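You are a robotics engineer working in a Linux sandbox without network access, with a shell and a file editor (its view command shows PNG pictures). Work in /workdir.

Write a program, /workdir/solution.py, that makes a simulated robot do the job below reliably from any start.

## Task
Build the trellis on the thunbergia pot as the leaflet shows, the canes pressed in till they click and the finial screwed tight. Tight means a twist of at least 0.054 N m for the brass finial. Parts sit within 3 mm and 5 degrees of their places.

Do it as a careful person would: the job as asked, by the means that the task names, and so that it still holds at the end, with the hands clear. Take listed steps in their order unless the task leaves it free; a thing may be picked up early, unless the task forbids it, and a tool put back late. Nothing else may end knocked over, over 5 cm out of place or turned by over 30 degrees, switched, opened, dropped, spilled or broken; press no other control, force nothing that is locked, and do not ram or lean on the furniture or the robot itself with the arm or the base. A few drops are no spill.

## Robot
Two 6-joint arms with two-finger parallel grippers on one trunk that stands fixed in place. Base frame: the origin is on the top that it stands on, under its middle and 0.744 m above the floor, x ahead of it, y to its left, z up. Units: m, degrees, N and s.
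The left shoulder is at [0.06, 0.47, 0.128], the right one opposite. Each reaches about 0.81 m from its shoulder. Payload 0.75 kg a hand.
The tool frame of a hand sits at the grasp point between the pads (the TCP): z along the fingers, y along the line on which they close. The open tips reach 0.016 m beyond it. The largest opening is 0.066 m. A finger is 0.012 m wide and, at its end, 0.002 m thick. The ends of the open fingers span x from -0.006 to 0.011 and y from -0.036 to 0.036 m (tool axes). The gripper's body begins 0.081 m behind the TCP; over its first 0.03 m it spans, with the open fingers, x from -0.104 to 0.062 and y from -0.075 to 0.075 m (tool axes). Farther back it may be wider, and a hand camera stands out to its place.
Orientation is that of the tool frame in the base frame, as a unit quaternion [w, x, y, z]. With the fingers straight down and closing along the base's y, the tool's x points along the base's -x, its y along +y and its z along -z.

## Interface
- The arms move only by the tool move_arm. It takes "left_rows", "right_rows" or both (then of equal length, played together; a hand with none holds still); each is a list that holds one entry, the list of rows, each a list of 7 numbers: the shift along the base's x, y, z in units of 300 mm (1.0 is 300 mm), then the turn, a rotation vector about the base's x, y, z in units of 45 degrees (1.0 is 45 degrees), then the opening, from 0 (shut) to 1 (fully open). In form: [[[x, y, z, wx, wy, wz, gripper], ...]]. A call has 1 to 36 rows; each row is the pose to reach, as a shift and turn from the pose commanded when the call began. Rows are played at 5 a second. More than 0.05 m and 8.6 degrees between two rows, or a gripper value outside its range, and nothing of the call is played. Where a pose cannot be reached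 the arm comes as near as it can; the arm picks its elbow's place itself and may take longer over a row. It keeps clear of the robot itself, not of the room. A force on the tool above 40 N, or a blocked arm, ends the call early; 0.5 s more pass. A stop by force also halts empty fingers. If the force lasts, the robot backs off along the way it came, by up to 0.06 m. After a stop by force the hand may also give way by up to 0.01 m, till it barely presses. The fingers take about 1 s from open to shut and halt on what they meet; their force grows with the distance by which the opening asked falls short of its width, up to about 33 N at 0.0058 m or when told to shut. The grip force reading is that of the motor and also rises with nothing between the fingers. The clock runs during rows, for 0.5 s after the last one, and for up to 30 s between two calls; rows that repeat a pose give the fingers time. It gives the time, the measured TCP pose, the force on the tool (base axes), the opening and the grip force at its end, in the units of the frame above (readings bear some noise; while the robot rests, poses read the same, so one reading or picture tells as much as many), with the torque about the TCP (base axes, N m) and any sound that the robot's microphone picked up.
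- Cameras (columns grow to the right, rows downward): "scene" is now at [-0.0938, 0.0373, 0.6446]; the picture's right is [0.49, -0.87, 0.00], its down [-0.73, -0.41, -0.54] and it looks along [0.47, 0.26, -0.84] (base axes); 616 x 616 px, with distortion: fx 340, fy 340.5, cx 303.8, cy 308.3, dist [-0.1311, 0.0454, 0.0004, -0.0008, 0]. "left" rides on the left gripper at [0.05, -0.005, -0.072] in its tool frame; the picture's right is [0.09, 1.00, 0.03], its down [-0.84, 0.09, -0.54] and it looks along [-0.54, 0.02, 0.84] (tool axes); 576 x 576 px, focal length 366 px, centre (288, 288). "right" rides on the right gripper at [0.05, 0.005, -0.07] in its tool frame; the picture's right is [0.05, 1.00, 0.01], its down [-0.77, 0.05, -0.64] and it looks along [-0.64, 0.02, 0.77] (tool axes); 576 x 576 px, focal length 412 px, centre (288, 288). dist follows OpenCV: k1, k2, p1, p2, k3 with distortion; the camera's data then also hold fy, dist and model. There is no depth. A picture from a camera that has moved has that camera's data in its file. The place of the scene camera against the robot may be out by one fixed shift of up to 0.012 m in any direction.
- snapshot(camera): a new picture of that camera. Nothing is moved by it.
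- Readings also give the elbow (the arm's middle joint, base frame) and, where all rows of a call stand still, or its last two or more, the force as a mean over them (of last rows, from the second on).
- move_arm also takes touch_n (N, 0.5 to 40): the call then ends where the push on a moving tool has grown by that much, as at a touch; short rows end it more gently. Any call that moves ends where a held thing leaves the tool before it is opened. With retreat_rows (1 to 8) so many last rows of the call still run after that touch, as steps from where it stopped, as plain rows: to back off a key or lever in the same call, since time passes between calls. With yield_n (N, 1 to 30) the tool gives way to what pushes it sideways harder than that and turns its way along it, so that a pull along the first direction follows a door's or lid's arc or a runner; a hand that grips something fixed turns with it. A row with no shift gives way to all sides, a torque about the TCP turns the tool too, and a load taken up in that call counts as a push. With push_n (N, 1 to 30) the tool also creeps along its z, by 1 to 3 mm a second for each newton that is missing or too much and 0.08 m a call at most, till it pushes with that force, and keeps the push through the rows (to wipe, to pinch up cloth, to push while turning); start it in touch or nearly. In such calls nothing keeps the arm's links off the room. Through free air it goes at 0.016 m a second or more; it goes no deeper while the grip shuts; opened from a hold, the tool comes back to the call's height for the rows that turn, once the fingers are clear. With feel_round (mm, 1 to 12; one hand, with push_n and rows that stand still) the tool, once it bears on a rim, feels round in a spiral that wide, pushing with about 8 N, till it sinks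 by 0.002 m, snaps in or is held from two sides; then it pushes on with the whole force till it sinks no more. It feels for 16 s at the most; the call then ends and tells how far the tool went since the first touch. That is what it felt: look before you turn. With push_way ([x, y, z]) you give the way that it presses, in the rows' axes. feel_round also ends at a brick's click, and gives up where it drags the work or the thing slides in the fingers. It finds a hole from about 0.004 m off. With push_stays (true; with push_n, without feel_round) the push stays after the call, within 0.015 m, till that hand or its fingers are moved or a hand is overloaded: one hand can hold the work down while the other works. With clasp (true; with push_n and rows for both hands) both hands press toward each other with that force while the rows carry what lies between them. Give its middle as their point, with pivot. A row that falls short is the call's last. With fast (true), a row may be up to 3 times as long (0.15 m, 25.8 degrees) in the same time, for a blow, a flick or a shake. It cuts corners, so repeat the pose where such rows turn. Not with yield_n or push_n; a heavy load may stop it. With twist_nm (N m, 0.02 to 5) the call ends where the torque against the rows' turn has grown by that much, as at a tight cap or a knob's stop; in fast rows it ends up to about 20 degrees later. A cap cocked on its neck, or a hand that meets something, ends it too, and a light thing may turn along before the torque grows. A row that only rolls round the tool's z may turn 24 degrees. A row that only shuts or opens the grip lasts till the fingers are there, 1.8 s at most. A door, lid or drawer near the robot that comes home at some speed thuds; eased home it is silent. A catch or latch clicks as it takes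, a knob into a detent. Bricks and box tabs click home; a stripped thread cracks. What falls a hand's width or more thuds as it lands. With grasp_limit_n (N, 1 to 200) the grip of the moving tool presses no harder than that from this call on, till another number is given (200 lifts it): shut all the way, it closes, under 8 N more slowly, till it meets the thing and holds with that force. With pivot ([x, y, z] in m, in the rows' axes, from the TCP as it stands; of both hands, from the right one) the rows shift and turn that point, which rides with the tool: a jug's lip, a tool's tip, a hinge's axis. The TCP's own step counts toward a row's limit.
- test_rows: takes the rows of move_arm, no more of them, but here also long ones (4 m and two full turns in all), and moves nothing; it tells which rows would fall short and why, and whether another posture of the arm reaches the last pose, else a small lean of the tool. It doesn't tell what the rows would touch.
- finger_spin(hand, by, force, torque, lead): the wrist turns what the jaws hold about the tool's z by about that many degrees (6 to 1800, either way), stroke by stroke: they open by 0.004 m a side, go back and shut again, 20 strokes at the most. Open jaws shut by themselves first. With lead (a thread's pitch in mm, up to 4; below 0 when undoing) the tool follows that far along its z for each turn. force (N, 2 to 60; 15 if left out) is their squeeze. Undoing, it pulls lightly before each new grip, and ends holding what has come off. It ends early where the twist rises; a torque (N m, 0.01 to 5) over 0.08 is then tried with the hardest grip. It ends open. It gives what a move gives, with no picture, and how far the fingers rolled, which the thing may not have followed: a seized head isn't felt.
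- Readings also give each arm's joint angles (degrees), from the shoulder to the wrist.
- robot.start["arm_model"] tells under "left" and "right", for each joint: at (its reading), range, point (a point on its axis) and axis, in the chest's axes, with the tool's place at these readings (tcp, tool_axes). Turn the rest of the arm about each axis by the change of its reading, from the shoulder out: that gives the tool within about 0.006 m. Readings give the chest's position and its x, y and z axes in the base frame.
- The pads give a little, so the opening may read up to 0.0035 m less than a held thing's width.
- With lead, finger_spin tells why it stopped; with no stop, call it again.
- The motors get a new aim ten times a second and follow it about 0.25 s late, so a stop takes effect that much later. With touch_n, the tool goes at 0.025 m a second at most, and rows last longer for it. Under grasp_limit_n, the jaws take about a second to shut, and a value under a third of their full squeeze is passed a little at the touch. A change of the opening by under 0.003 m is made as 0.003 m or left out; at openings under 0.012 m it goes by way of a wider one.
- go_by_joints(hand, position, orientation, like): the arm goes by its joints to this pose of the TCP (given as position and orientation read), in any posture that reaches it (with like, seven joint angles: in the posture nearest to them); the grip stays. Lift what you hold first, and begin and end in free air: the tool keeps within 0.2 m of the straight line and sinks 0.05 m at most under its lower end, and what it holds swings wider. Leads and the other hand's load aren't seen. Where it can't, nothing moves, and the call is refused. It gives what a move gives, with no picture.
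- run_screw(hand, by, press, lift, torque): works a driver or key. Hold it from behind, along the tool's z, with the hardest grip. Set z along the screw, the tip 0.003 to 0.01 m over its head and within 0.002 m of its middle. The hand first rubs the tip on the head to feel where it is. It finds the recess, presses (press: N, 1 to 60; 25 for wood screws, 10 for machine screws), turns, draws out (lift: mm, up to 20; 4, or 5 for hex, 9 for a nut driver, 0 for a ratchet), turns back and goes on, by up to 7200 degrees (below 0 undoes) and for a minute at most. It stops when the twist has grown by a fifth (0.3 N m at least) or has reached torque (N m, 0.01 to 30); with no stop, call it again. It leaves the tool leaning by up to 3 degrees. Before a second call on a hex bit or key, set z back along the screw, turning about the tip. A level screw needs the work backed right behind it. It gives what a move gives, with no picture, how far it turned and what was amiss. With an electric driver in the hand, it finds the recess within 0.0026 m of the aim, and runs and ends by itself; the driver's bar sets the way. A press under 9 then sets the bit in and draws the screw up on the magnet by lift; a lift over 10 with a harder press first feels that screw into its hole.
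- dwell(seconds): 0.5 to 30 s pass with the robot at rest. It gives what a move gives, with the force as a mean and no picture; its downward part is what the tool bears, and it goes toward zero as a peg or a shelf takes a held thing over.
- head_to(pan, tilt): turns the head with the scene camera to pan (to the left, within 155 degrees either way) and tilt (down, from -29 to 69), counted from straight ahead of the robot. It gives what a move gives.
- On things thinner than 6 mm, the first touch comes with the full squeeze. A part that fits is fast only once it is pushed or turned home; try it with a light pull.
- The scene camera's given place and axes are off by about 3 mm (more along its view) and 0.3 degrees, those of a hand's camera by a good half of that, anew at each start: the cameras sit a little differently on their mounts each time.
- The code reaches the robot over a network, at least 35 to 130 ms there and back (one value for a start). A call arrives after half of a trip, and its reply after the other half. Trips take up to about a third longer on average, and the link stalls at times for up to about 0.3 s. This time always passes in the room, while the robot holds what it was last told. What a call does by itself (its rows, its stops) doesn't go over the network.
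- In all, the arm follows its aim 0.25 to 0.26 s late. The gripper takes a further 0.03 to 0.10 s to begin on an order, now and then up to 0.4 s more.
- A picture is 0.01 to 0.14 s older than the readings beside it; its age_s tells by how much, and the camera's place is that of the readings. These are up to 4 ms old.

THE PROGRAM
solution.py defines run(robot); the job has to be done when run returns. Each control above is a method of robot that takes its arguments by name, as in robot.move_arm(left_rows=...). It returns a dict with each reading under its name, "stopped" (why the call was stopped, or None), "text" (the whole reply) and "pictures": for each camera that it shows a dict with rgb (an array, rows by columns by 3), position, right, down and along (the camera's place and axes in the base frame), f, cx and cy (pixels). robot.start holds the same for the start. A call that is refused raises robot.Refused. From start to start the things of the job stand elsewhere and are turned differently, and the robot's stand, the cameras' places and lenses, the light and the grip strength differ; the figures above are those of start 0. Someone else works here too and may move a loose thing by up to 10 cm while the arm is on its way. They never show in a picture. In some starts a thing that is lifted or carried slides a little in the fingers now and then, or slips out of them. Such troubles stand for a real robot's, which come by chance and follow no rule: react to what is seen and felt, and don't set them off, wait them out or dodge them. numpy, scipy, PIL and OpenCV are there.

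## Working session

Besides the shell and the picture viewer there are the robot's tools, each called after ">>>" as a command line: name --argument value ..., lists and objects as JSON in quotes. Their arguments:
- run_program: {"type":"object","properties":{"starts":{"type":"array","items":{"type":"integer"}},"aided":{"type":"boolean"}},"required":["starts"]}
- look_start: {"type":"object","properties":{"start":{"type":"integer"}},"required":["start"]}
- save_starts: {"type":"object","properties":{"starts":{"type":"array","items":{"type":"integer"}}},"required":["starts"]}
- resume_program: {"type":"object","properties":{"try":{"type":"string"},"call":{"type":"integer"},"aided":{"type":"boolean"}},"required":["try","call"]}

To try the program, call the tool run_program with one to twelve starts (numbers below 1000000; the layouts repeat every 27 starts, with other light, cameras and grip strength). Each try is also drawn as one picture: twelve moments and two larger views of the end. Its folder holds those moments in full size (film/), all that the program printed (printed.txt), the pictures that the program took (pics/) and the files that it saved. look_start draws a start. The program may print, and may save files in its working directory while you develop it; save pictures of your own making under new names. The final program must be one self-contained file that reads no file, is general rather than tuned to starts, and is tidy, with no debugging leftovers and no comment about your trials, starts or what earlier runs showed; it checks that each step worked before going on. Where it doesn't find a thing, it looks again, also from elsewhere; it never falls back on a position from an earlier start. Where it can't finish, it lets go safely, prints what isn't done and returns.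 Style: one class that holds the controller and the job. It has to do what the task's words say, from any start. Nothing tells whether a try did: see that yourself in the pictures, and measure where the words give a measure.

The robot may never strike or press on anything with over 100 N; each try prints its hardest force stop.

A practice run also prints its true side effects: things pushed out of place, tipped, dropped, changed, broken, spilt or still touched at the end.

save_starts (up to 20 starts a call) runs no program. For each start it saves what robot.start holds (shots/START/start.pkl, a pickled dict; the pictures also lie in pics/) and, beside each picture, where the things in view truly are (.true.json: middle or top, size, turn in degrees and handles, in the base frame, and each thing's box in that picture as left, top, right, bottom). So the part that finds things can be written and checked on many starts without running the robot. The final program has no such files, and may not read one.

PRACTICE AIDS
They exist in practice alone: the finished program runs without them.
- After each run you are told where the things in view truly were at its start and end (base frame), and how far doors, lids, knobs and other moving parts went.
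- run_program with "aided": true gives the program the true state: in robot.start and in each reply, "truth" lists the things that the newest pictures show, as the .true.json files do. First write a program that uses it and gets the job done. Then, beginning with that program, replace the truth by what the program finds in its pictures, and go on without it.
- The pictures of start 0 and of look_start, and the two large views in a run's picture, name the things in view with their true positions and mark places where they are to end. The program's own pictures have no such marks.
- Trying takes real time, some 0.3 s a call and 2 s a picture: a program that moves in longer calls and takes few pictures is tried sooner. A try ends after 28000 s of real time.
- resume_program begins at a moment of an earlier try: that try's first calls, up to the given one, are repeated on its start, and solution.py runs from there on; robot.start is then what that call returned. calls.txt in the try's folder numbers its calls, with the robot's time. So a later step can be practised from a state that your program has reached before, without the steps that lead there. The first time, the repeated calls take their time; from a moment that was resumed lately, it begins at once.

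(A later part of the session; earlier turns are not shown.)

```bash
cd /workdir/dev; cat tail_dbg.py; echo ------; cat exp15.py; echo ------; cat replay.py; echo -----; cat res_tail.py; echo ----; cat resume.py; ls; ls ..
```

```text
# ================= development hooks (never in the final file)
import pickle as _pk, time as _tm, traceback as _tb
np.set_printoptions(linewidth=200, suppress=True, precision=2)
MM = np.array([1e3] * 3 + [57.3] * 3)
NAMES = {"pot": "thunbergia pot", "hoop": "trellis hoop", "crown": "trellis crown", "finial": "brass finial", "cane": "trellis cane"}


class Debug(TrellisBuilder):
    def __init__(self, robot):
        self.log, self.n, self.lines, self.truth = [], 0, [], robot.start.get("truth")
        self.calls, self.moves = 0, []
        global print
        def print(*a, show=print):
            self.say(*a)
            show("%d %s" % (self.calls, " ".join(map(str, a))[:260]))
        if "RESUME" in globals():
            import base64, zlib
            blob, self.read = _pk.loads(zlib.decompress(base64.b64decode(RESUME)))
            self.restore(blob)
            self.robot, self.n = robot, 0
        else:
            super().__init__(robot)

    def say(self, *a):
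        self.lines.append("%4d %6.1f " % (self.calls, self.read["time"]) + " ".join(str(x) for x in a))

    def call(self, control, **arguments):
        if self.read["time"] > globals().get("CAP", 1800):
            raise TimeoutError("cap")
        key = next((k for k in arguments if k.endswith("_rows")), None)
        if key and getattr(self, "drop_in", None) is not None:
            rows = arguments[key][0]
            if self.drop_in < len(rows):
                k, self.drop_in = self.drop_in, None
                wide = (self.read[key[:-4] + "opening"] + 0.012) / FULL_OPENING
                rows = rows[:k] + [r[:6] + [wide] for r in rows[k:k + 3]]
                self.read = self.robot.move_arm(**{key: [rows + rows[-1:] * 2]})
                self.calls += 1
                self.say("INJECTED DROP", self.held(key[:-5]), np.round(np.array(self.read[key[:-4] + "position"]) * 1e3))
                arguments = {key: [[[0] * 7] * 4]}
            else:
                self.drop_in -= len(rows)
        try:
            return super().call(control, **arguments)
        finally:
            r = self.read
            self.calls += 1
            extra = [l for l in r["text"].split("\n") if not l.startswith(("left_", "right_", "time", "chest", "head", "stopped")) and "joints allow" not in l and not l.startswith("stops so")]
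            opts = {k: v for k, v in arguments.items() if not k.endswith(("rows", "way", "limit_n"))}
            if r["stopped"] or extra or opts:
                h = "left" if "left_rows" in arguments or arguments.get("hand") == "left" else "right"
                self.say("  call", control, opts, "STOPPED " + r["stopped"] if r["stopped"] else "", "|", " / ".join(extra)[:300], "F", r[h + "_ft_force"], *(["T", r[h + "_torque"]] if "twist_nm" in opts else []))

    def look(self, camera):
        r = self.robot.snapshot(camera=camera)
        self.calls += 1
        self.truth = r.get("truth", self.truth)
        v = make_view(r["pictures"][camera])
        self.n += 1
        v.number, v.canvas = self.n, r["pictures"][camera]["rgb"].copy()
        cv2.imwrite("v%03d.jpg" % v.number, v.canvas[..., ::-1], [1, 85])
        self.log.append((self.n, camera, {k: x for k, x in r["pictures"][camera].items() if k != "rgb"},
                         {k: x for k, x in self.read.items() if k not in ("pictures", "text")}, r.get("truth"), self.dump(), r.get("taken")))
        return v

    def dump(self):
        return _pk.dumps({k: v for k, v in self.__dict__.items() if k not in ("robot", "log", "lines", "read", "things", "last", "truth", "moves", "tried", "next_seat")} |
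                         {"seat": self.next_seat.title, "things": {n: dict(vars(t), part=[k for k, m in globals().items() if m is t.part][0]) for n, t in self.things.items()}})

    def restore(self, blob):
        d = _pk.loads(blob)
        things = d.pop("things")
        if "done" not in d:
            d["done"] = {x.title: "" for x in SEATS[:([x.title for x in SEATS] + [None]).index(d.get("seat")) % 11]}
            d["done"].update({x.title: n for x, n in zip(CANE_SEATS, d["clicked"])}); d["clicked"] = False
        self.__dict__.update(d)
        self.things = {n: SimpleNamespace(**{"former": ("table", shift(-UP)), **t, "part": globals()[t["part"]]}) for n, t in things.items()}

    def match(self, camera, view, name, tries=1):
        self.last = super().match(camera, view, name, tries)
        if getattr(self, "tried", None) is not None:
            self.tried.append(self.last)
        return self.last

    def draw(self, view, f):
        if f.count and hasattr(view, "canvas"):
            for px, gd in zip(f.pixels, f.good):
                cv2.circle(view.canvas, tuple(np.int32(px * 16)), 12, (0, 255, 255) if gd else (255, 0, 0), -1, shift=4)
            cv2.imwrite("v%03d.jpg" % view.number, view.canvas[..., ::-1], [1, 85])

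    def measure(self, camera, view, name, *a, **k):
        before = self.seen_from(camera, view, name)
        self.tried = []
        ok = super().measure(camera, view, name, *a, **k)
        fs, self.tried = self.tried, None
        f = fs[np.argmax([x.merit - 0.04 * i for i, x in enumerate(fs)])]
        d = to_vector(inverse(before) @ self.seen_from(camera, view, name)) * MM
        self.say("  v%03d" % getattr(view, "number", 0), camera, name, "ok" if ok else "FAIL", "share %s n %d surprise %.0f" % ("/".join("%.2f" % x.merit for x in fs), f.count, f.surprise), "moved", d.round(1), self.versus(name))
        self.draw(view, f)
        return ok

    def versus(self, name):
        ts = [t for t in self.truth or [] if t["name"] == NAMES.get(name.split()[0])]
        if not ts:
            return ""
        h = {"pot": 0.093, "hoop": HOOP_HEIGHT / 2, "crown": STUD_TOP / 2, "finial": FINIAL_LENGTH / 2, "cane": CANE_LENGTH / 2}[name.split()[0]]
        c = apply(self.pose(name), h * self.scale * UP)
        t = min(ts, key=lambda t: np.linalg.norm(t["centre"] - c))
        return "| est-truth %s lean %.1f/%s" % (((c - t["centre"]) * 1e3).round(1), lean(self.pose(name)), t["tilt"])

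    def settle(self, hand, goal, point=(0, 0, 0), *a, **k):
        self.misses = (goal, point, [])
        try:
            super().settle(hand, goal, point, *a, **k)
        finally:
            trail, self.misses = self.misses[2], None
            self.say("  settle", *trail)

    def follow(self, hand, waypoints, *a, **k):
        rec = [hand, self.joints(hand), self.way[hand], self.slack[hand], np.array(waypoints)]
        super().follow(hand, waypoints, *a, **k)
        self.moves.append(rec + [self.joints(hand), self.way[hand], bool(getattr(self, "misses", None))])

    def line(self, hand, goal, *a, **k):
        ok = super().line(hand, goal, *a, **k)
        if getattr(self, "misses", None):
            self.misses[2].append(((apply(self.tool(hand), self.misses[1]) - apply(goal, self.misses[1])) * 1e3).round(1))
        return ok

    def find(self, camera, view, name, support, poses, deviations):
        self.tried = []
        ok = super().find(camera, view, name, support, poses, deviations)
        f, self.tried = max(self.tried, key=lambda f: f.merit), None
        if support != "block" or not ok:
            self.say("  v%03d" % getattr(view, "number", 0), camera, "find", name, support, "ok" if ok else "no", "merit %.2f n %d" % (f.merit, f.count), (poses[0][:3, 3] * 1e3).round(), self.versus(name) if ok else "")
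        self.draw(view, f)
        return ok

    def stroke(self, hand, arc, most):
        c = inverse(arc[0])[:3, 3]; p = apply(self.tool(hand), c)
        t = super().stroke(hand, arc, most)
        self.say("  STROKE most %.0f" % (most * 100), "of", len(arc) - 1, ":", *np.round(np.array(t) * 100).astype(int), "strayed", ((apply(self.tool(hand), c) - p) * 1e3).round(1))
        return t

    def recover(self):
        self.say("RECOVER")
        super().recover()

    def fill(self, seat):
        self.say("STEP", seat.title)
        return super().fill(seat)

    def travel(self, hand, goal):
        self.say("  travel", hand, (goal[:3, 3] * 1e3).round(), "tilt %.0f" % (180 - lean(goal)), "q", np.degrees(self.joints_for(hand, goal)[0]).round())
        super().travel(hand, goal)

    def set_opening(self, hand, opening, *a, **k):
        super().set_opening(hand, opening, *a, **k)
        self.say("  opening %.1f -> %.1f" % (opening * 1e3, self.read[hand + "_opening"] * 1e3), self.read[hand + "_gripper_force"])

    def offset(self, name, seat):
        o = super().offset(name, seat)
        if o[0] < 0.03:
            self.say("  offset", name, "%.1f %.1f %.1f" % (o[0] * 1e3, o[1] * 1e3, o[2]))
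        return o

    def finish(self):
        self.say("scale %.4f table %.1f" % (self.scale, self.table * 1e3))
        for h in HANDS:
            self.say(h, "joints", np.degrees(self.value(h + " joints")), "camera", self.value(h + " camera") * MM, "slack", np.degrees(self.slack[h]))
        open("trace.txt", "w").write("\n".join(self.lines) + "\n")
        _pk.dump(self.moves, open("moves.pkl", "wb"))
        _pk.dump(self.log, open("log.pkl", "wb"))


def run(robot):
    b = Debug(robot)
    try:
        experiment(b) if "experiment" in globals() else b.build()
    except Exception:
        b.say(_tb.format_exc())
        print(_tb.format_exc()[-90:])
    b.finish()
------


def experiment(b):
    rng = np.random.default_rng(int(1e6 * b.read["left_position"][0]))
    b.search("scene", make_view(b.robot.start["pictures"]["scene"]))
    b.survey()
    for k, name in enumerate(["finial"] + list(rng.permutation(CANES)) + ["crown", "hoop"]):
        place = {"finial": HOOP_SEAT.place + CROWN_SEAT.place + FINIAL_SEAT.place, "crown": HOOP_SEAT.place + CROWN_SEAT.place, "hoop": HOOP_SEAT.place}.get(name)
        if place is None:
            place = CANE_SEATS[k - 1].place + (k > 4) * HOOP_SEAT.place
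        seat = SimpleNamespace(support="pot", place=place)
        try:
            hand = b.fetch(name, seat)
            _, tools, costs = b.carrying_costs(hand, b.pose_of(seat))
            b.drop_in = int(rng.integers(2, 21))
            b.travel(hand, shift(0.04 * UP) @ tools[0, b.best(hand, tools[0], costs[0])])
            b.drop_in = 0
            b.set_opening(hand, 0.0)
        except RuntimeError as e:
            b.say(e)
        b.drop_in = None
        try:
            b.rise(b.working, 0.04)
        except RuntimeError as e:
            b.say(e)
        b.park(b.working)
        b.call("dwell", seconds=8)
        b.look("scene")
        b.say("DROPPED", name, b.n)
------
"""offline helpers: rebuild the Debug controller at a logged snapshot"""
import pickle,glob,cv2,numpy as np,types,sys
src=open('/workdir/dev/lib.py').read()+open('/workdir/dev/tail_dbg.py').read()
exec(compile(src,'sol','exec'),globals())
def rundir(n): r=str(n).split('_'); return glob.glob('/workdir/runs/%03d_*%s'%(int(r[0]),'start'+r[1] if r[1:] else ''))[0]
_L={}
def logof(n):
    if n not in _L: _L[n]=pickle.load(open(rundir(n)+'/log.pkl','rb'))
    return _L[n]
def at(n,k):
    """controller state just before picture k was used, its view, camera name"""
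    e=logof(n)[k-1]; s=Debug.__new__(Debug); s.restore(e[5]); s.read=e[3]; s.lines=[]; s.log=[]; s.truth=e[4]
    f=sorted(x for x in glob.glob(rundir(n)+'/pics/*.png')+glob.glob(rundir(n)+'/pics/*.jpg') if not x.split('/')[-1].startswith('000_'))[k-1]
    pic=dict(e[2],rgb=cv2.imread(f)[...,::-1].copy()); v=make_view(pic); v.raw=pic['rgb']; v.pic=pic
    return s,v,e[1]
def overlay(v,f,zoom=1,box=None):
    im=v.raw; x0,y0,x1,y1=box or (0,0,im.shape[1],im.shape[0])
    im=cv2.resize(im[y0:y1,x0:x1],None,fx=zoom,fy=zoom,interpolation=cv2.INTER_CUBIC)
    for ff in f if isinstance(f,list) else [f]:
      if ff.count:
        for px,gd in zip(ff.pixels,ff.good): cv2.circle(im,tuple(np.int32(((px-[x0,y0]+.5)*zoom-.5)*16)),20,(0,255,255) if gd else (255,0,0),-1,shift=4)
    return im
def mont(ims,cols,out='/workdir/dev/m0.png',S=None):
    ims=[cv2.resize(i,(S,S),interpolation=cv2.INTER_AREA) if S else i for i in ims]
    while len(ims)%cols: ims.append(np.zeros_like(ims[0]))
    cv2.imwrite(out,np.vstack([np.hstack(ims[i:i+cols]) for i in range(0,len(ims),cols)])[...,::-1])
-----


RESUME = "eJzsvXkg1V3XN26mSMZolqFIZEpFZx9TKENkTDKPETInU+axECUkmSszSXT2kRBSZCpjpgZKIWlQeeu6zr7f63Hd5zl038/73P1+Pn+0+u699trrfB3L3muvtbY/ldzEEQoyf6oEOnayP+ATzx9F7hCvYhRFbW5qb+8Sr9ZFHkXr6GTpYOtgHf+zl8re0so1PmqNg9sJp1PCxuaOzpbCJ9zsXW1NnZ1NT8VH0bj8GGjqHH8+Por6D54f1ML1lJPlzxYKqz3x4WGh8Yfj+VUoo8j3xaurqx+c/4E//lEhc403k6c72yg6yWKdjo0P+cEXRe1sa23jGq+ELXpuIhu+W9UtitrF3tTc7qcyNtQ2NFEMxs6W5o4OLq7ObuauPyaxWRFF62Dxpzbn41XIguPlyc3i/5yTXIUmON6GMVxeZMb0FuXJRFVsn9swl2LsGWz4Pqeqhn0u2EcjjyzPnlHAZug3Db43McBqG+0Ui57Wwcb/UM2GzYbTZt1PiTYbFsrzCG+s0Xa2xK7bxhGHZ48hUH/shz/mMSRQeyzi+ynPLYrS44eSf34QopL//MFMYolQPNl/wSRJTf/5eOLy/9SU+oSjm4MrMV2pVKhC/pDuL1m3T0rwfBVWYJNLyWnrcTzHXbv37PghPGf6wejL4dnY6dmAYP3Gd1jnzBI35fdFWOuK/HX1ghVYfyi5u3L1cbzVWABfxJosPCtVPRnHzBD+qyvj/RbXcSy/fVUFS2fxgk+7EMQ//f/V0CKnUaXVOx37oblJTlXnNZ5vuyg25dIgnveMa9Hm23lY5jra5pxP77BbGMOEZ/OysB6S6aUqp/nwZB8w2/Y+cMKei64zrbl6Ads5etqrOmEQPys5zRl19DW29oBU0Hbe0kVp6BZFY+npavnjhf5dU94/fk5yXORkZOrHDunhw4ewWVYjdcm3hrEPDs9QDGmNYEd6IoJajoxgfUoZt+1tHMYyJdx53aY6jHVMuLc9IX4Iq6+XOnVRaxA7VvaZQezgAJatQGnIi20A67c2Z3XTTB92QvyQSf/7HmyT1e24g1ueYvl35vDQnO/AHgMxIRUWrVh5o3zqRyfuY+M2l37quVWJZXf6Nn6D/CbW+/bjR1+1irEXTzYZrMBex0YQ+rEEfn3C+K0EefUE+Wg+ND/SB+n34ZFktVp8PzZ95fZW7U+92OvWAXceBHRjUzW9NNsVu7BHspMmNVd1Yde3SLHvUOjFcqbwnnyX/eyPVxm18oe9sTVzNnW1tIg/9/PrGRNF6+HobPfTYNlQR1Ga2p6I/++/s6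9tBqQGU57j39zg2VaT+BL/1jnt42f9APztYxcqG9KasasPZM2c/9GezIG9pXX5OVbjgWDeXqNTeKojIa3k9a3YlsQ7DBT4YGyr09k03W5zbIrU+OXA+Xd4btZ1FdfOdGEX840IiY+itzK1tbe0MP6hsEv8sfgoWgtHN7Ofn0o9isrC0cHyD/O71tXGksvK1tnFlcvc1MGSy9aB62eLk+MPm0zzR4tkfNS6n00uP62iBTGu3fF/inK1sXUmyiROEGXl6ObsakOMSyw+iv1nk42joxOX45/dPztc4qOofrYhIX9T+s/OP4Xsio9aT0Trv7KJEoT9Xe2/ckkQhP0Tvf/KJvLjz9gfyjo7ejgs0Jz6j8Z4tyhac3tbc7sfP4XwKPofH9rYxtLU4udXSwn9/H4IszF1MLeMj2L782+is6mDheMJYWOnH+PsfzQzGRtbWzpY/viGOjobm//45+cfKecoNmNjM1vXv3dFsS4QY24t+eMDUWvIK/2g5+ODf3x/f34TVv2X0f9g+PHn0fXH78IfltovgqlzrcfjnUecb5CtXO3BKKpqGEVp62AeH8F0zcVT4Y74Gf2AdR+lenuiZd2iVtqYuhi72Tq4iov9+KsZRffzv5bWls4/Htyi1v0XnRbMvN7Y2OmUp7Gbw5+f2FjL0tJCy/Kkm+XPt/LjswZFMSxoOsidPk6p/udvIpkK2T/55fzxQB9F4Sbxf5cLNqv/vlgIl2eifS3zXVJK8tBlshL1HK+khp+/TCpUAn/8SpkF/7GCcLF3dHX5451R/1ycWP4To0v+53y2e0jNR4d+7H/YHmpXUzOi8tJ/cJP/lZvBxfzHS/vxDTvx4839k0E0fw4SoSAMoiRQKgKlJlAaAqX9q3D6n+syruOOP35qLv9E9oo/ZSsj/VcQ6EoCpSdQBgJdRaCMBLqaQJn+PifJz8NMGMNCoKwEykaghLUn2Zq/y/b48YX78RUkLpuDMIaTQNcS6DoCXU+gG/4qm+GPNSXpl7WRMGgTgW4mUC4C3UKg3ATKQ6C8BMr3TyYl+ba2EgZtI1B+AhUg0O0EKvhPhJN8XTsIg4QIVJhAdxIoYXVIJvpX4ZQ/jT1xmWIEXnEClSDQXQQqSaC7/yqT2sze8ccinrjUPQTuvQQqRaDSBLqPQDF/lUprb2lqZW/532kLCPzor7IMgcoSqByByv9Fro0DcXkKBL79BKpIoOjvgzKBHvirPAvi8g4S+FQIVJVA1QhUnUAP/fVz01jZOtia2v83H1uDwK5JoIcJVItAtQlU569q2hOXp0vg0yNQfQI9QqAGBHr0r/JsiMszJPAdI1AjAjUmUBMCNf2rPDPi8swIfOYEakGglgRqRaDWf5VnQlyeDYHPlkCPE6gdgdoT6Im/yjtOXJ4Dgc+RQJ0I9CSBOhOoy1/lWRGX50rgcyNQdwL1IFBPAj31V3mGxOV5EfhOE6g3gfoQqC+B+v1VnhFxef4EvjM< truncated 27419 characters >H3O9C8bbb1oPsT6HsHup5A48RDydurVcIVudcitlf7xJ4CmV7eqm9dTgDx529LniUFgE4vrb4O6+8BZKVUl8RHCUCifs90haIOOUk7W89YUHwSPsvye62pZAcTt7VSWXvXEU5861t+ttVYcOW56li3J15QRPaMq71nEtxT5fxC74Al0/sXuDZTO87f3HhSPN2OazeXJglVa3hz4UgtY3BhGf9Yj9A4YKeryLfQCYJfrAK7nJ3vDoeWZUgsT48Dimnqq2OVXMBb+zCHKf04YCUwzbIrdIRvZvkEvi2eB0KDS98sWLIE2k4tb2XZMwCe14nv+CgoEMzY/zD8msl+0KH1RZ3TZgkgYwpnvufJKJAQE6aw/VwhFFHSi5Ke+gCkdLxSa209Dt7zsArRjjSCKnp6elNGDgclU7qe2FUSCCsiO7Q/Kz0HwMx1N0xehYCHxfCr5O4yzrA5+1Z1s7olsKOiglNsZMEGHesbkrYjwPbQ7kUb+38QaM26tOJ0cVWL+T6C1uVH622jdXTR+pho3Tu0nhVapwatP4HeK0fvi6L3wND7HWzrQfcx0f0J9L0DXU+gcUJtymr1hIOtuV8mrOoZe9oHKvk/W9J9tTOsWHvqnLJIIHRecbTYxqUE2u1YtZtyyoNLNugbSw+vgWGXrusvGl8nCB9j36c0pz0Y9UgzsgJ2Aa2GFmiu6m8O9mh+nlYbYw/2PJlQ49Iru7n2E6DjcHGkeJwwzc80vrntJKHHNbZ5Y75qZCwcBdup29w72VkNPCvjSk1M04WKHTRCDnSXgKMjUqsv7xsIUrarbxSLHggV3KzmOtWNBg/XaGwdXzIUChKMey0oGAWObZ8zyn0hH4RMONxB/4wDvGH8st3gXCsw7JIYZ4iBF+g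bGj40URAKOpYEXLX5MAs+CR1c9TZ+Ogz3f7/AXPQkyJI5EDnxqwbo0iso/ZSdNtzjLJcecKMvyOF7xYx+5Q2vfjL6aH3bAzqqRzkdDXeEgjXmdm7v7glk+dfDl7e+w7FLKL2axK/kpMp8q1o+SBPMXys709puMFTj33125FZei3k+gvbvQOvyo/W20Tq6aH1MtO4dWs8KrVOD1p9A75Wj90XRe2Bs60HPO9B9THR/An3vQNcTaJwYXx7Z33HLJqBrrex+314cWi/utqGnkhrodLlrO875BeC6wq0xF+eegFl6AXIdV/qD61v2rY6SruNc2TTfxIjfGyiXumsWL7jN+Xh9/UFVC10wob2R1IeK0WDL51bfXFur4u53irC0UwztTP3C4unSXHacn1QPEd/l5KCMg6HGkPM2ZOlzMXNwZ1j5xn722tB/scOaCe5jweq+NxzPL7YAOiVQpugYF2i00Uq0mmAJMnzPTrmyxQhS+gvGbr1qCCd013DbGeAFc6InUNXQHqzvuOZmciYHTJ2f57vLxRg4c3ni7cI4UNPd6Wn6fXeg3JnnXl5NwbCwsyrHUiG0cX8qM3K6LpT1Ai7qUupw2i214aMcRwKq7sXC5a3c4PqgRLdPJe7gy617q8ziHUHn/Xcv39B9zCkqeaJvN/se5555hHf+vFKO1Cm/A2kbh0Cv212TD7frBzkmYwfdNCttMdcXaJ8ftH8HWpcfrbeN1tFF62Oide/QelZonRq0/gR6rxy9L8q2HvRcFD3vQPcx0f0J9L0DXU+gcaKkre/5ucWbQKfNIty3q3vBTetfrQ2xPwlWT66sEY92h8tEEz/ueegBahOs6x627wWNp6y/l60gDrpO2ufyybYTXDICXGq7wwIaF3+Sf2ShA0ofGltE7vjH8xGKVi5TO07jhCmOLb6pdZDicW1SPqz/xIcLyRW2sSAv/VnauopZMHlfyfAabU/ot32i7St+KMycUdr7soMP6FowXzR7CAcMXrLbftuxKXChqYPM8nY2QPvpBemCYa7QZciG+VTyKuD0sOZYSOlSuHr8ueQ6sVlgwfD9MlOrpoDyCJcloMAZLr71pkNsTAigFL7dfa2XAM9wv+qMX74BDiqvkNj4+g2nOv2jxZDRmmDRIO/e3n2d4Q7l3OcZPYwBZ3PApZVpA6BMpz6XcqN1wI4nVbf2vnwgmBBRkTdLcp/A3yhCzTJvIKxtu23K8Y1KIDfS1zPx7ifOapUFnVJqj7SY6wu0Hxja5wft34HW5UfrbaN1dNH6mGjdO7SeFVqnBq0/gd4rZ1sPmj+Bnoui5x3oPia6P4G+dzReT/wcJ7IqOT5hJntApmth6wn7s4HlhyzDZzL2sMBVzf79NRcwLGZ30ueIL5zS5Rs3dJe5Ivii+W7qu7cmoELMT8XF7R5HNtD9We21HmBx54DePqdf0sd9iqbpdpzQ49hqtnxNzU8SOo7UZhr/j7jCgjYD/EVTQWivpL2WnWbB80v9umrco2C/oKTkiMhI2CWwu5R9T2fQpvuGwCdLlgJvsQXntqibgvWJbY8J7nUCF15/22xDzQMyu45yz8SdAAc3zXY4WncQBoXt3z25dh0c1DOiX/82kaDAp23sijObQJG2VExY7xxIRW1VGmsrAG/LO1/v2EOU26ld5Pq+4z1BcfsV3nPGakP+S1Fu3p1YGFpYY154KAG+qj1U/XB0CpR6ZR11NHwBLN72/MAuSw1480H6PUNPdah1+tP98BVvBatyZqir9x4L1wXctjScbgnLLs3ljJr4tcWMF2jfQLQfGNrnB+3fgdblR+tto3V00fqYaN07tJ4VWqcGrT/Bth40zwrNn0DPRdHzDnQfE92fQN870PUEGicKbHut4KV257qrhnKuzS2AEzy8y8bfPQ22b+tz1L+VC6gIPbV1R6YkfJ9cFGX/0Q1k39zpMcfVBnjZe4l/2+oOHex1L95RDcGtDy6CsZNwdE3ys+XD4XFCqkPYvKQ6GOcddad2i2fGChhwOatzlFg43Kk5VqL1rulwV8BexzyLOLgl9dPSwpOx8LHrwFZHz7uDLqtXXlkuFQn7SG+o2DB7IQDdFMDWnvHAbmOIrPnu42BqjtN6/pV1cM2k192j968C/FtHfOfVJoOPGnNGy+zLA7xeBu1GxOfD1NsK70bPngFth4gOOjdJnPv2VIedYsPdIFVm+v5mtSUYFTY4fu0lCiyINgjedWwDVNzbxRU6hYKtqhsvmo1ZDgL2DskL2NcDnuxcaKjLbw8+VsLMklca4HKN2LuQABf4TV3EReqBK6hekVzn5C/bYp6PoP1F0b6BaD8wtM8P2r8DrcuP1ttG6+ii9THRundoPSu0Tg3betB8TDTPCs2fQM9F0fMOdB8T3Z9A3zvQ9QQaJ0bcPxn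z1kKR62cb5cV/mQdsjfSB6ZHhsOSR8+Yc1SkgdKVZ9uACLdgB5B8vG+UBrssF9aq4RcHCURM+7MqYTT+OFE3T7aQ2SZNEWDwpni2OpJniSUK9VDB43cbBFhgMsR2+0nYVqC5POTau3A+KVjj0SpD0gtfrTsjsKV0Bcm77CB4+dgZlTy+3yz48EeYnXtzWPkgXZrVT6vQFzgEHU4p8e8eshWfzKlM6usWAldeiH5pt8gJ1BwOkvznvAo52GWFB52PAuMSOOS6qm8GiT/eTuhWdgdsdutwdlfoKdHGPy1xRNh6ODzZ7XqoGgFUISOKN28uZeDsw0GbnaLBx5dup88bPB7HB9l9ixwSA91Vesh4L1gkOL1AbO2ZclSC6g8cbvar2wPZI0KHnO63A5KKNIpF2w8DRYZ16RG4razH3L9A+xGh/UbRvINoPDO3zg/bvQOvyo/W20Tq6aH1MtO4dWs+KbT1o3jaaj4nmWaH5E+i5KHrege5jovsT6HsHup5A48QhvWOT2w1pz1XS2/KmaHgnkH/tdem97WKwdKHgY4G6Ovhkse/o+cfuQORGQsnq1xNBqt4Qx8WRuWzvd5JwOC0sb1PxuLim+tkKlmekwiqlmnAJsEvvucftfDlI6SjN1qrrDNetHDYiu0IUVpQfndpOXwZqXQt3lG1dLYhzznlbUFgmuGEq88F89gDgsf+g/EargcAsKPhzmR4HSCSo7+t2UR1+Gv1ooXiqJOx6qu9GjqQMeJ9urbN102dB+9zDa2fdN4QObQ8mzVMdDmJTAj/6unmDOzsDTcNrbnKiM4+PKfIoF6w7aV1j+vyzQLEmpGP2gPcCpw3ndPIeK8Dk2e80DyS0AefiZ8dNWSQPxc6t3PohsT18M+aKuWDhPU53O8WNuQ+t4dkvkb6bJSzB2EHXhhW5tW0x1xdov3K0DzHaXxTtG4j2A0P7/KD9O9C6/Gi9bbSOLlofE617x7Ye9H4HmreN5mOieVZo/gR6Loqed6D7mOj+BPrega4n0Dghd3nqzgvey4Da8UFdNC2MQR+N4dTeyx7Q5fiwIMXZsXBVlxTb3N6RwEfxjImPrE1z7yeAi8fhcXwkPK6Nq6O5tLC89LjGtuGUaXeLz74RXN8Y5vYio0agtn5qqui9b5zFSrMnpA2UglBsxibng+8EWvdj923zawV1zs09crtGAcYZfXugfkwS5mrH5yn0EoFBCe+LuHJ9wPltHW2DTUXBokz96M8GSiDMcPUjuVXK4Ipn/1kBh4eC3GfVyoGvNaFZ4U7Jaq1BUGOW10vZyCBwKCqo9dCjmQKqcGGY2aC7nAkq3olixY84hR9dDG3TRODFcQB86vBO4BO5L/q4mCj02Bdf8KmyDZSfNWPUs6OKYPuj4h5OJQ85yk5hibUfJ4KtaXF+FhEmoO/ALq3Pa9e1mPsXRmd62xmY9YFov3K0DzHaXxTtG4j2A0P7/KD9O9C6/Gi9bbSOLlofk2096D0w9H4HmreN5mOieVZo/gR6Loqed6D7mOj+BPrega4n0DiRKzd/gInYMgD2BqZ77HaDb9YWh8hdXQ5N0y4oPuoWDXp7GN6aMtT1396fnakw5WUaR7cz1UzjmdYhcr3DVre3Qyggfch1Rc9KKzhVtiRALMcJbt/d8e61q+5Q6+GY1XGqnqCu96xLgpnjQGWi9o1uwePhtUfTVANutQOl5tIlWtJqsG7bxyNXg0OA9PWpixUfusD1t/r0NwnqDtUKHmc+vzYZPLwkvaDtlc5AczCPf9xCG1ZGHQXdt8TAxy7i2gqjQqG8jc2JHr0fCnrc8x10ZZIWyGx1UcyssxWMjJjI1e2qCW3P3pO72EkCWOdvsM780gt8uPe2Z4qcHLz6+q7t/q0nOZX2MrcPTRoM128eulwuWA6Wmbv3fN+ZCyzt5p0of1HZYr6PvNSv3DF7lhFYmgNDukgYQ7RfOdqHGO0vivYNRPuBoX1+0P4daF1+tN42WkeXbT3ofVH0Hhh6vwPN20bzMdE8KzR/Aj0XRc870H1MdH8Cfe9A1xNonJCcYyp36eYhcFaWkzjw5V7QOjVLYazsbmg5LKqzSqRDU7+PkNokOw7HFs+UD8ffXHa6nyxXBGImg89z9LdrdaxuqwejT2oZXS7oAGR1t6srTu4MSxQ5lys76cMzdwpkE117Qqr/vIz0Fb3gyjMRXI6oKgh6EvRuxvTecIBI2Dgjjhuwuffmw82jHjB9n+nljoqa4IxSbKsBoX1BTfs622WBbjBl3/AO5w54wTbvr8m6n6GA80fZ6OgDKcB54/O9Iu1zOWsXPN+qvLEb1OgTGP9iwzcOHJDvb5ViDM/4JHW+sbM9UDqy3vjm5HHw1qHaXrlmA4EuL9Al74kpHPFG67ayX0coa74itOhMKpxt7fH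OatoGeKRmxfnHJZot5vtI1uBVw7o6+cNcgylSA/QWgfWTJU5a8U9y0H7laB9itL8o2jcQ7QeG9vlB+3egdfnRetts60HvlaP3RdF7YOj9DjRvG83HRPOs0PwJ9FwUPe9A9zHR/Qn0vQNdT6BxwuGzqIlBnBpXdMvhkqCga1DloM7y627rhB0v6BqHJ9lxOLZ4pnw4/uay0/24dqMYKr76wBlVKkipjJwRdXkI2H9q2Ht+zH3BoEnWMYMX9AZTxc4t473RBROsDzo4iwwAUwXqdkn7+oAQkyWmewpGQqN1DlG3eGNg5YO9RnFcIzgBhA9dpm0KAx4EPD6xbhDYHj4q7WHMGNB7n99xtf7ToIqMqmjPfUYgec/q1AO3xoDhiXO0qkYth8tfj1yUY64AJ4slvYtL6Ayf9NWXiz34SeAjcSR3/FZd+CmMJ5U50ALkUoudOmzpAR+PuOJ9dhKAu9pZZZ/fbAxL1yXcv35VDFY7lT2rVkuGIz/p66Zqp4DJWUlLF5awn3fwb4lBq943yicvhJZPbWsf71cHbTRn+rd5elaQcflB4DTFMRDtV472IUb7i6J9A9F+YGifH7R/B1qXn209aP0J9F45el8UvQfW+H7Hz3nbaD4mmmeF5k+g56LoeQe6j4nuT6DvHeh6Ao0T5w/N95y7Q417od/EyN0px/+MF81rp/tx7Ua5ySusljhmBLzbhJlp6DoB5TYfQ5514ME3/H3+nS3M4YBi48PZB5xBbfAX+fing4FK8FBJ6av9oFRYdIl457aAbxP0QifDEmzJWl9budcfVBvukcy+EwwrFvj4L9sxDhzqIm7Wqqr+OuL0yyOn984EYmFnlC9YBEEzt1fqB5dEw1e7a65El+0Ec9ZHeJUN7gbvi19YVJ2pDOVsoxySBneFEQaHDPbPHQ3Xnh/00c3BCny22hYbu9kY9K+6kCZ5RwpU7DUfCCrawve5o8N75dznPNF0f9Hl3Fi42V/2ofyqoYDz9dtyE59jLeb+xYldiWnXNo2EZ3pqzDg2Zzjwaf1Ewe2QDCiTn7hweqEFEPtweGErOUOA9itH+xCj/UXRvoFoPzC0zw9t/w7GgtapQetPoPfK0fui6D0w9H4HmreN5mOieVZo/gR6Loqed6D7mOj+BPrega4n0DgxZ4QmL3S0Dto/haJputDtuDZOs+UTNj/T+Oa2k4Qeh2sLm5cpP4kPh6Nrpjy4uN9dKIKdrtnGsxVSXpwfhyPVw5YPx0PCkexM87DF44Qex1ST8pLqYMrDlq+peZnmJ+FIdZD4f3ehCHa6H9fG6V9VD6kOEh/TOpjW01Q727xM8Tgh1YPTTONJeUk8pHgST1PrYJqHZGear6UJRdM4P6lN4mEqwvLRcbi2sHxseUjxTPPT8SReYePY1oGLZ9vG5WkqD4kXF4/jYxqP85Pav7tQBDvdT2o3VUh8FEHjeHC8JB4cjqng4kg8wuYh5cX5SflI/l+Fp1j66TimbaZ5cO2m4luKUIQ23c4Wz1aE5acI9uaqA8dH95NwuLawvKQ8THn/tzTTunB+ktBxpHZT6yDhcTgS/ncVCtOma6b45ha2/HQcPZ6kmQopD1M7CScsHif0OByPsHZSXhIPLo6kSXWQ8pF4mNYhbP7fXSiMpvtxeBJOWKHnIdWBy0eKI/Ex5W9qHlIc3c8Uj4sj4XCalJdtHTgeXBwJT8IJmwfHQ+ITFv+7C0XTdDsOz9TOViiaZopny4vTTOsgxePwpDYpH1M8Lo4pHykOF8+2TcqDE1K8sHmZ5sfx4fKxzd9ShKJptjhSnLB8TdVs68DZSX5SHImHbV6m+N/NzlRIfDhepnEkTZLm5vvdhcK06Xa2fmGFzk/nw/lJurnjcW2SncTDlI+EJ8X9W/WwxdNxOE3H43hIeZpaB9N6WppQGE334/AknLBCz8M0H1stbH62eUl5mloHiRcXh8P9ak0SpngcjpSXrZ9ub2odOPzvLhTBTtdMcTh8c9dDx+PabOthWgcpjmleOi8pjikeVw/OjmszFbZxFE03lZ/Ox5Sf7sfFkfiZ5mda1+8mFMFO97PFN1XovHR+XLu58XQ7KZ6km8qDi8MJKS/JzrYepnXgeJjy4XhweYRt/yo7zt/ShCJoHK658jLlbyr+3xKKppnicW0cr7BxJDwu/n+rDhI/KY6Ul5QPJzgeUt6WJhRGk/BM22yFLT+F0UzjcflxfGzxuDaJF5cH12Ya19Q8FMHOlpdtHNs6SHlJ/CQ7iY9pvt9dKJqm29nyNFXoPBTGjvMzxbOthx6HawuLZ1sPWx5cnLB4XF5heXFxJD5heeh4Yf1NrYfE87sJxRJHx+PimfKS4kj8TPMIiyfZmfL9qngSjpSPjmOKZxuP8+OEaT3CxjHlIfHj8jU1T0sVCqP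pflxb2HxM/U3FUxj9b+UXVpjyknBM8UzzMxWmeBKOImimvLg4pvykfGxxv4tQBDtOk/DCCj1e2DZdNxVPt5PiSVrYetjmxeVpqp1tHpwfx8OUD8eDyyNsm6mdqSbx/a5CEew4jcOReNnWg+NvLjxbaWo8jocpL1sc0zxs8bh4HF9z10HiJ8UJy4Pzk/Kyzfe7C4XRJDzTNlthy09hNNN4XH4cH1s8rs3UjuNh6ifFkfC4NgnHlJdtHNs6SPHC5iXVQfKT8v9uQtE03U7C4+KFFbb8TcWzrYduJ9XBFI/LyxTPNB7XFja+uXhxcUz52PKQ4pjykvLg/Gx5fxehWOLoeFw8U15SHImfaR6mOKZ5m1uY8tJxpDgSnsJotvHC8pOExI/Dk+KE5cH5cfxMeVqKUAz9dI2LJ/GRhC0/KR/TeLom8bHF49pM7aS8THlxbaa8uDykvEzxbPPh4oTlZ8qD4xVWtxShmminCHa2QuLD6abmxdWBszPNQ+IRNp+weFwcUyHlxeXD+XE8uDickPiZ5sfVwTZOWH9LEQrTpttJ8WzjSHXg+Jn6ha1DWKFomqmdhGsuPC6OqSblxeXD+XE8bPlIdQjbJuFI+P9fhMLo5sKTeEj8TP2kOLbClgeHp9tJOGHxTcXh4kh2Ej+Jhy0fibepfrqdaR04zbSe300oQhuHJ+GaKkzz0HG4OBKOaRyJjy6keJyQ/GzxuDqai/9X4ymCxvE0tU3CkfAkXEsTCqPpfqZ4XBxbEZafbse1hdUkHlxeUj04IeUh4Ul2YeNxfhKeVAfbPDghxZF4cH7qF+mWIhSmTdc4fHMLjp8i+Ek4pnacn4TH1cXUTsI1Fx4Xh+MR1k7Ph/PjeNjysc3LNp5pPaQ4pnX87kLRNN2OwzO1sxWKpkk4UjxbzbSOpvLTeUj8vwqPExwfiYdtm2k+pv6m5iVppnw4wfG1FKEIdmH1r66HLR4XzzQOh8PFseVt7ny4OLb5mOYVto3Lz7QenJ8tL1Meprwk/pYqFEbT/bh2cwuuDhKeLS9OM62DKR9THhJ/c+OZxjPNK2yblJ9ux+FI/EzzkPCk/Dg+tvG/m1CYNl2T4kj25hI6P8XQzlY3lYcUT/fj8CRhimeah21+pvlIOBwe5yfZSfmYtpny4vBM+VuKUCz9FEbj/GyFFM80L1NNqoNkJ/E0NZ7CaGHxuDaOl2Qn5SHhSLxM89FxbPmbmoeEZ1vH7yoURuP8dDtTHraCi2dqp9fBVuN4cHnZ8pHapHxM8bi45rKT2kzjmcaR8CQcKY4pjqlmGt/ShKJpuh2HZ2pnKxRNM+Wnx+HiSZpUB1s+Ej+JT1g8Lo4kJB62eUj5cbxs62DaZmon1cFWcHlbilA0TfLTcaQ4toLLg/OzxbOtg2T/Vbx0u7B5SXF0fqZ4pvlwflI+kh2Xhyk/23wkfqYaV0dLEwqjSXimdraCq4PEj4vD+XG6ufmEzYfzM8Xj4khCwpPykvwkPlwdbPMyzcO2DpIw5WHL+28LRdM4OwmHazdXPaR8wuJxGie/Cs+Uhy0eF0fSJDwpL8nPNh9bTcrP1s80jmkdTHl/N6FomuTHaVzcr6rnV+HZCtO8/5adaZuEI9mZ+tny49p0jfPj+Nn6cXickHhIdfyuQtE0zk7Sv7oeuv9X4UmC42sq/lfZmbbpuql8OGGbDxfPlh+XD8eLwzPlJ+VrqUJh2iSN48H5hRU6H9M2XTcVT7eT4tnmZ1sPUzwurql2XB1s20w1SUh4pvXg2kz5mNr/rwlF0Dgc3S5s3t8F39zxzcXLFE/H4dp03Vx5SPxs+Uj8bHmY8pHsTHn+rwiF0SS8sPEkwfELm1/YeBwfXYTNz9TOlocURxJcnqa2SXXg/CQ+tn5Svuauhy3udxWKpun2puLZCp0fl6+58GzrodtJdTDF/yo70zZdmMY3lZckTPnomsTDFI/D4eJI+Zjm/12FYomj43HxTHlJcSR+pnmY4pjmFZaXbT5h8RRN4+LoOKZ4UjxJ4/hwvCQ82zimPEzz4PAkf0sTiqGfrnHxJD6SkOLZ5mOLJ0lT+XD45rKTcLg2XTONFxZH5Fm7p0PDD/FB8a4xrWZ6BQZ6BMabx0gEergExcd0DuJ7qHh6+Xq5+Kj4+ap8b7kF+M32jY9pFcT38p0eGD8/XoN/p/6/GAl/l4D6CHFLC9v4GKnAYH9/v/o2f3uMpL9XiF/9T134SqYiS+P53SLireM1TEVNJUwllsXzZaPG/Kymiksvs1BlfwA/7gLN/hfuu/dl2MV/xOH4cLgfH14iwCPwv5dZMP1DfM/Lr7k+9gaJznlZOXSin3YuwpESf/shZNzfywzmP6zvbW8TURGRGMnRZhZjTOO9Tesb/O3eZt+VEL2suCT3bOq4Qmwviyz0zg5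aw//Hx8Xx/bfyvW0IRUr3nWmhPOoFd66lWlBp2zv/SPrTzkU4psnZFBnMf9HYx1Jm40YZmY2zbXIvb088VX82V2J7WUIrolN58elmOZeJvdytk4H10bhKrp7lxS1+S578g/ynPQfhmCZnU2Qw3/evM3mMtYW9+c8+dhe6j0Woq6krfe9BfFkuftfGFQJcWbr8mbdzUjIJH4NhHyNwdMjZ6896DDWwjD4V2GnVAANEI54ks//l3aBshNtfIDnWZWq3bOQfUXn0/uEcYOD/ckjoCxvVbOFGC/fGPpYwtrCw/NnFd4TvYkw2prgoaRUDCcm85u3ii8fOTZipFJmt4mt3Sc9FqbELHfvs+Xrl5YLGrhuu8HqAcad3J5B/eyvL4uSk3gbDWl907m/3UJ/th2no4m+NXdzKyMTcZJTZz072bcJ5rCEyKUIqh57vr5/1RtvsL6Od53/hqvwrNcar7m2eTkadp5RwJj9GcbGByqpbesdPDGs8jz9E57+SeRFugEiDxu+aLr5QqtEfJJL+jjvZIHvOB766TLxM4/n+34v7zyKD+T5/ncdjRpmPa/pQ8UNiDf6z/Rdu7ON7L/Oi92P/6F3fu1Tt8KzY5j2PD3gXvX8pOy972qov/Kolao3Fld74pn/UYroBOhSHr649bZqg2HieUzprXdp2UsjWfWvm9LzogZDnMR91sXfq9/9+cQd3S2i78N6K/di/d/wQyS8Xgpqpg1HHZZS2Gp88Y3G2bFCbYEqvW2NxPXrE7/Bq7d84UMhHiIgO73i3caBQmsZbpviss8F6/sRU8yFfTgg3Frv+Dx3860biR+KHzmhH4M9gv13J/hXHDzTvGXzbjzM9vDLEYGu/MaeebvvQ2IF23eMHnvGZ1fjLn31+sh1v4G195FdZ/KSLj9u1EyY104ee4og1DiZMP3RDBzs3awcr+El9TF9O70DmNWWUzTyTAZu5g++OuP74/sMJBiLTe3Xo1PpbYwdyjuVUWe5f2NhxKaOvzn8SUdXor2zzsJv72rbZV7p9uS2388EJth+moYO9m3WIUIxaNf8msYPpQ8hfOF3LoW3PBTTzEFExpbKPwcG5BruXzF7YptOQxuTOOtpdXg83bOzgzc+9b2VPa984BlsXvHTfE9jP4NL21WJ97uoK+WfOs1k7uMvBtwbFK+ljLB1HYTt4RD8rm+PBzfxHLuRcWefh+p4GKj4hM1s/GdDYgZmrVlzr+cK7sYMp1cTpa+IlGot7FlOXyvPVNJCuvvt+xtj3Qv6Rc2rWIcJMLnXPjThSB+Nrktbc5mNT0ExDBDqDB+/dbRFWZWPg6Wr/PEYg3djBs9MrXNqsWNLYwYZTKqapv4luHCK+qNqkbtEWN5gZ97HnZ/sKIYeIqf+rf+Q2Bg41CI3BX0VM65g1bFVOM3dwZoJkh0J+SHbJyOhtWZ27N56h5t/yx9vlaPz1TS37UELrwXWNfwT3e6+RPfxSNnuOal7ViV2nhLuKCA7WWavbtsH0/e5bjFRgkJ+/v4f797t2QV4zPeJ5hjEPN9TLxph2Ph6eQdP8/QK9grz8fOOnxGvwuOcUfBNWWNzlcS+1let7YsALHrf0a69vOsZPPWLkf8D9Arw8fINcGiNykvZID+zzdC4v55aeg7zrhMs87ovD338y53Ep1wml1Tu/ePzM9P2fX4CbR0OmqoYiedzLg38Ij/txw4+6PGLkfsBnerj4qvwtoKjBzcu5XNaG459WxuN+sXq+tMcxa4+Ytj8CgvwCZgX/BGdrvMtb5aTJ44aH3uNlKM5r/MEjRqbhc/h7+Hr5To/ncbekSdr06ZwXo/DDPj3Aq767An5WyuMeb8ga0/6H19vPyzdIxcV3uo9H4I9EhiYx5+vlAi934KGGj4EOCM/QvuGT8QylzzdgDCfV/LQ4tvL8Lh4xbX7Qevi4+s1uKDxtUdnNtxFfedy751aP1DwdyuPe3PbApra43CNGNsBrOp9+wM4oDbv/vNsYXs7Np3IfA3jjeNwr11JdKmvruds34OlHjJt87Ee/8XJyHzqPihpuxuO+zhyXejZ3CY/rj47Yz1z/cchyGo/Az05p/Kz1J0cDnn7MDnxPZPXibzl3ooMs0xDxt4OGfH8dtJzGg9bu52dpPGr7G2qP6dDgwB02hQb3P4+bzs+jlDt2MP24Of7D4tShwZLz81ytP+MaeP86cDlHFrVSuz1AmZdTYfxkR/dHiTxueX3pofeMPWJ0vh9klR81BKq4+Pj4zVZxUQkKDvBVcXH1Cw76ceM8yM/Pp2+gSqiKn2dDgbOonwVaUT/7WNaN7xEYpPKfx7/h8GvzctAP3Fx0DNs04F3mNHzm//ita/xsjYfwu7vR+g/cf7r/gfOor47v4eKu4u/i218lyMsnqOFDaKEz33zSz8M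uGRQQHMT/7v3xWMDXpX5IipEN4gf7unoETPdyqf94QfExrdzqT9mAnyfROXfHbvWDDI9bciqx/nfhA4+bGaElJmOS5REjEegV+hNV8P0MVvD72w+FZ34MRB4x4nNdZtePey4VP2r9Pg7W12cqEtPG08/v+xnoPy204RhaNnRdfeiO15sOast6BH9/gDEoRqa+Fh8fr0AVvp+ffzx/CKas/IaByYM/7Afg5Pc6fNf/7YefvwUe/BG8XOeGnuPrmYrwRzbg0S9LQf3QpfEuH2Vvh7I3PFzBpi9Z8n3wtsSn3wdDvncJJv0FWTuJLmuC60f8BR9v9i55+I8P7+bi64Gyn/3+Qdtw6keb2wOUNsPZPO6Jxz7Lx6xdhLIvazhEf/vhCDfsZRw/8Ed26X9kP8AP2K9yKqm+E78Pdp0i/mv2S+gTXWr4FWOX3XCyYTNnLxpuWn/GJDPLLv+Pz56P/qAV/zg+8v81ez76c1lS/2d3zpU6dtlzTalmzs6q58c07bif9/5+al6q/8jfLzVK37DMbvePz84q+9mpQ7+T/e2cZ9XzbhVN6vm/PntDUpZn3cRcxtldA1wCA38+18WPNpe/55g6FGX/ftWo7+74tx/SgrK/l/wj++B/HPfGX6IrDZeNKHub759ZxdXHz20Gyl3Q8DEar0543MU/LlL1Ue6GUdW6/gjl/hgCedz4n9cNP/pdhZb7r2F+zc8Sgz2Cl8Xr/D9Adozf"
----
"""resume.py RUN K -> writes res_tail.py (state at picture K) and prints the call number"""
import sys,pickle,glob,base64,zlib
_r=sys.argv[1].split('_'); run=glob.glob('/workdir/runs/%03d_*%s'%(int(_r[0]),'start'+_r[1] if _r[1:] else ''))[0]; e=pickle.load(open(run+'/log.pkl','rb'))[int(sys.argv[2])-1]
open('res_tail.py','w').write('\n\nRESUME = "%s"\n'%base64.b64encode(zlib.compress(pickle.dumps((e[5],e[3])))).decode())
print(run.split('/')[-1],'call',pickle.loads(e[5])['calls'])
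a.png
after.txt
b.png
base0.py
before.txt
build.sh
crown.png
dump.py
e1.py
e2.py
e3.py
e4.py
e5.py
e6.py
ed.py
ef.py
exp1.py
exp10.py
exp11.py
exp12.py
exp13.py
exp14.py
exp15.py
exp2.py
exp3.py
exp4.py
exp5.py
exp6.py
exp7.py
exp8.py
exp9.py
finial.png
fits.pkl
geo.py
hoop.png
last.py
layouts.py
lib.py
lib4.py
m0.png
m1.png
m1.txt
m2.png
m2.txt
mo.py
mock.py
mont.py
mv.py
o0.txt
o1.txt
o2.txt
poses23.pkl
reach.py
replay.py
res_tail.py
resume.py
src
src_ctx2
src_ctx5
src_ctx6
src_run029
t1.py
t10.py
t11.py
t12.py
t13.py
t14.py
t15.py
t16.py
t17.py
t18.py
t19.py
t2.py
t20.py
t21.py
t22.py
t23.py
t3.py
t30.py
t31.py
t32.py
t33.py
t34.py
t35.py
t36.py
t37.py
t4.py
t40.py
t41.py
t42.py
t43.py
t44.py
t45.py
t45b.py
t45c.py
t46.py
t47.py
t47b.py
t48.py
t5.py
t50.py
t51.py
t6.py
t7.py
t8.py
t9.py
tail_dbg.py
tr.py
tw.py
vc.py
vm.py
dev
pics
runs
shots
solution.py
start0
```

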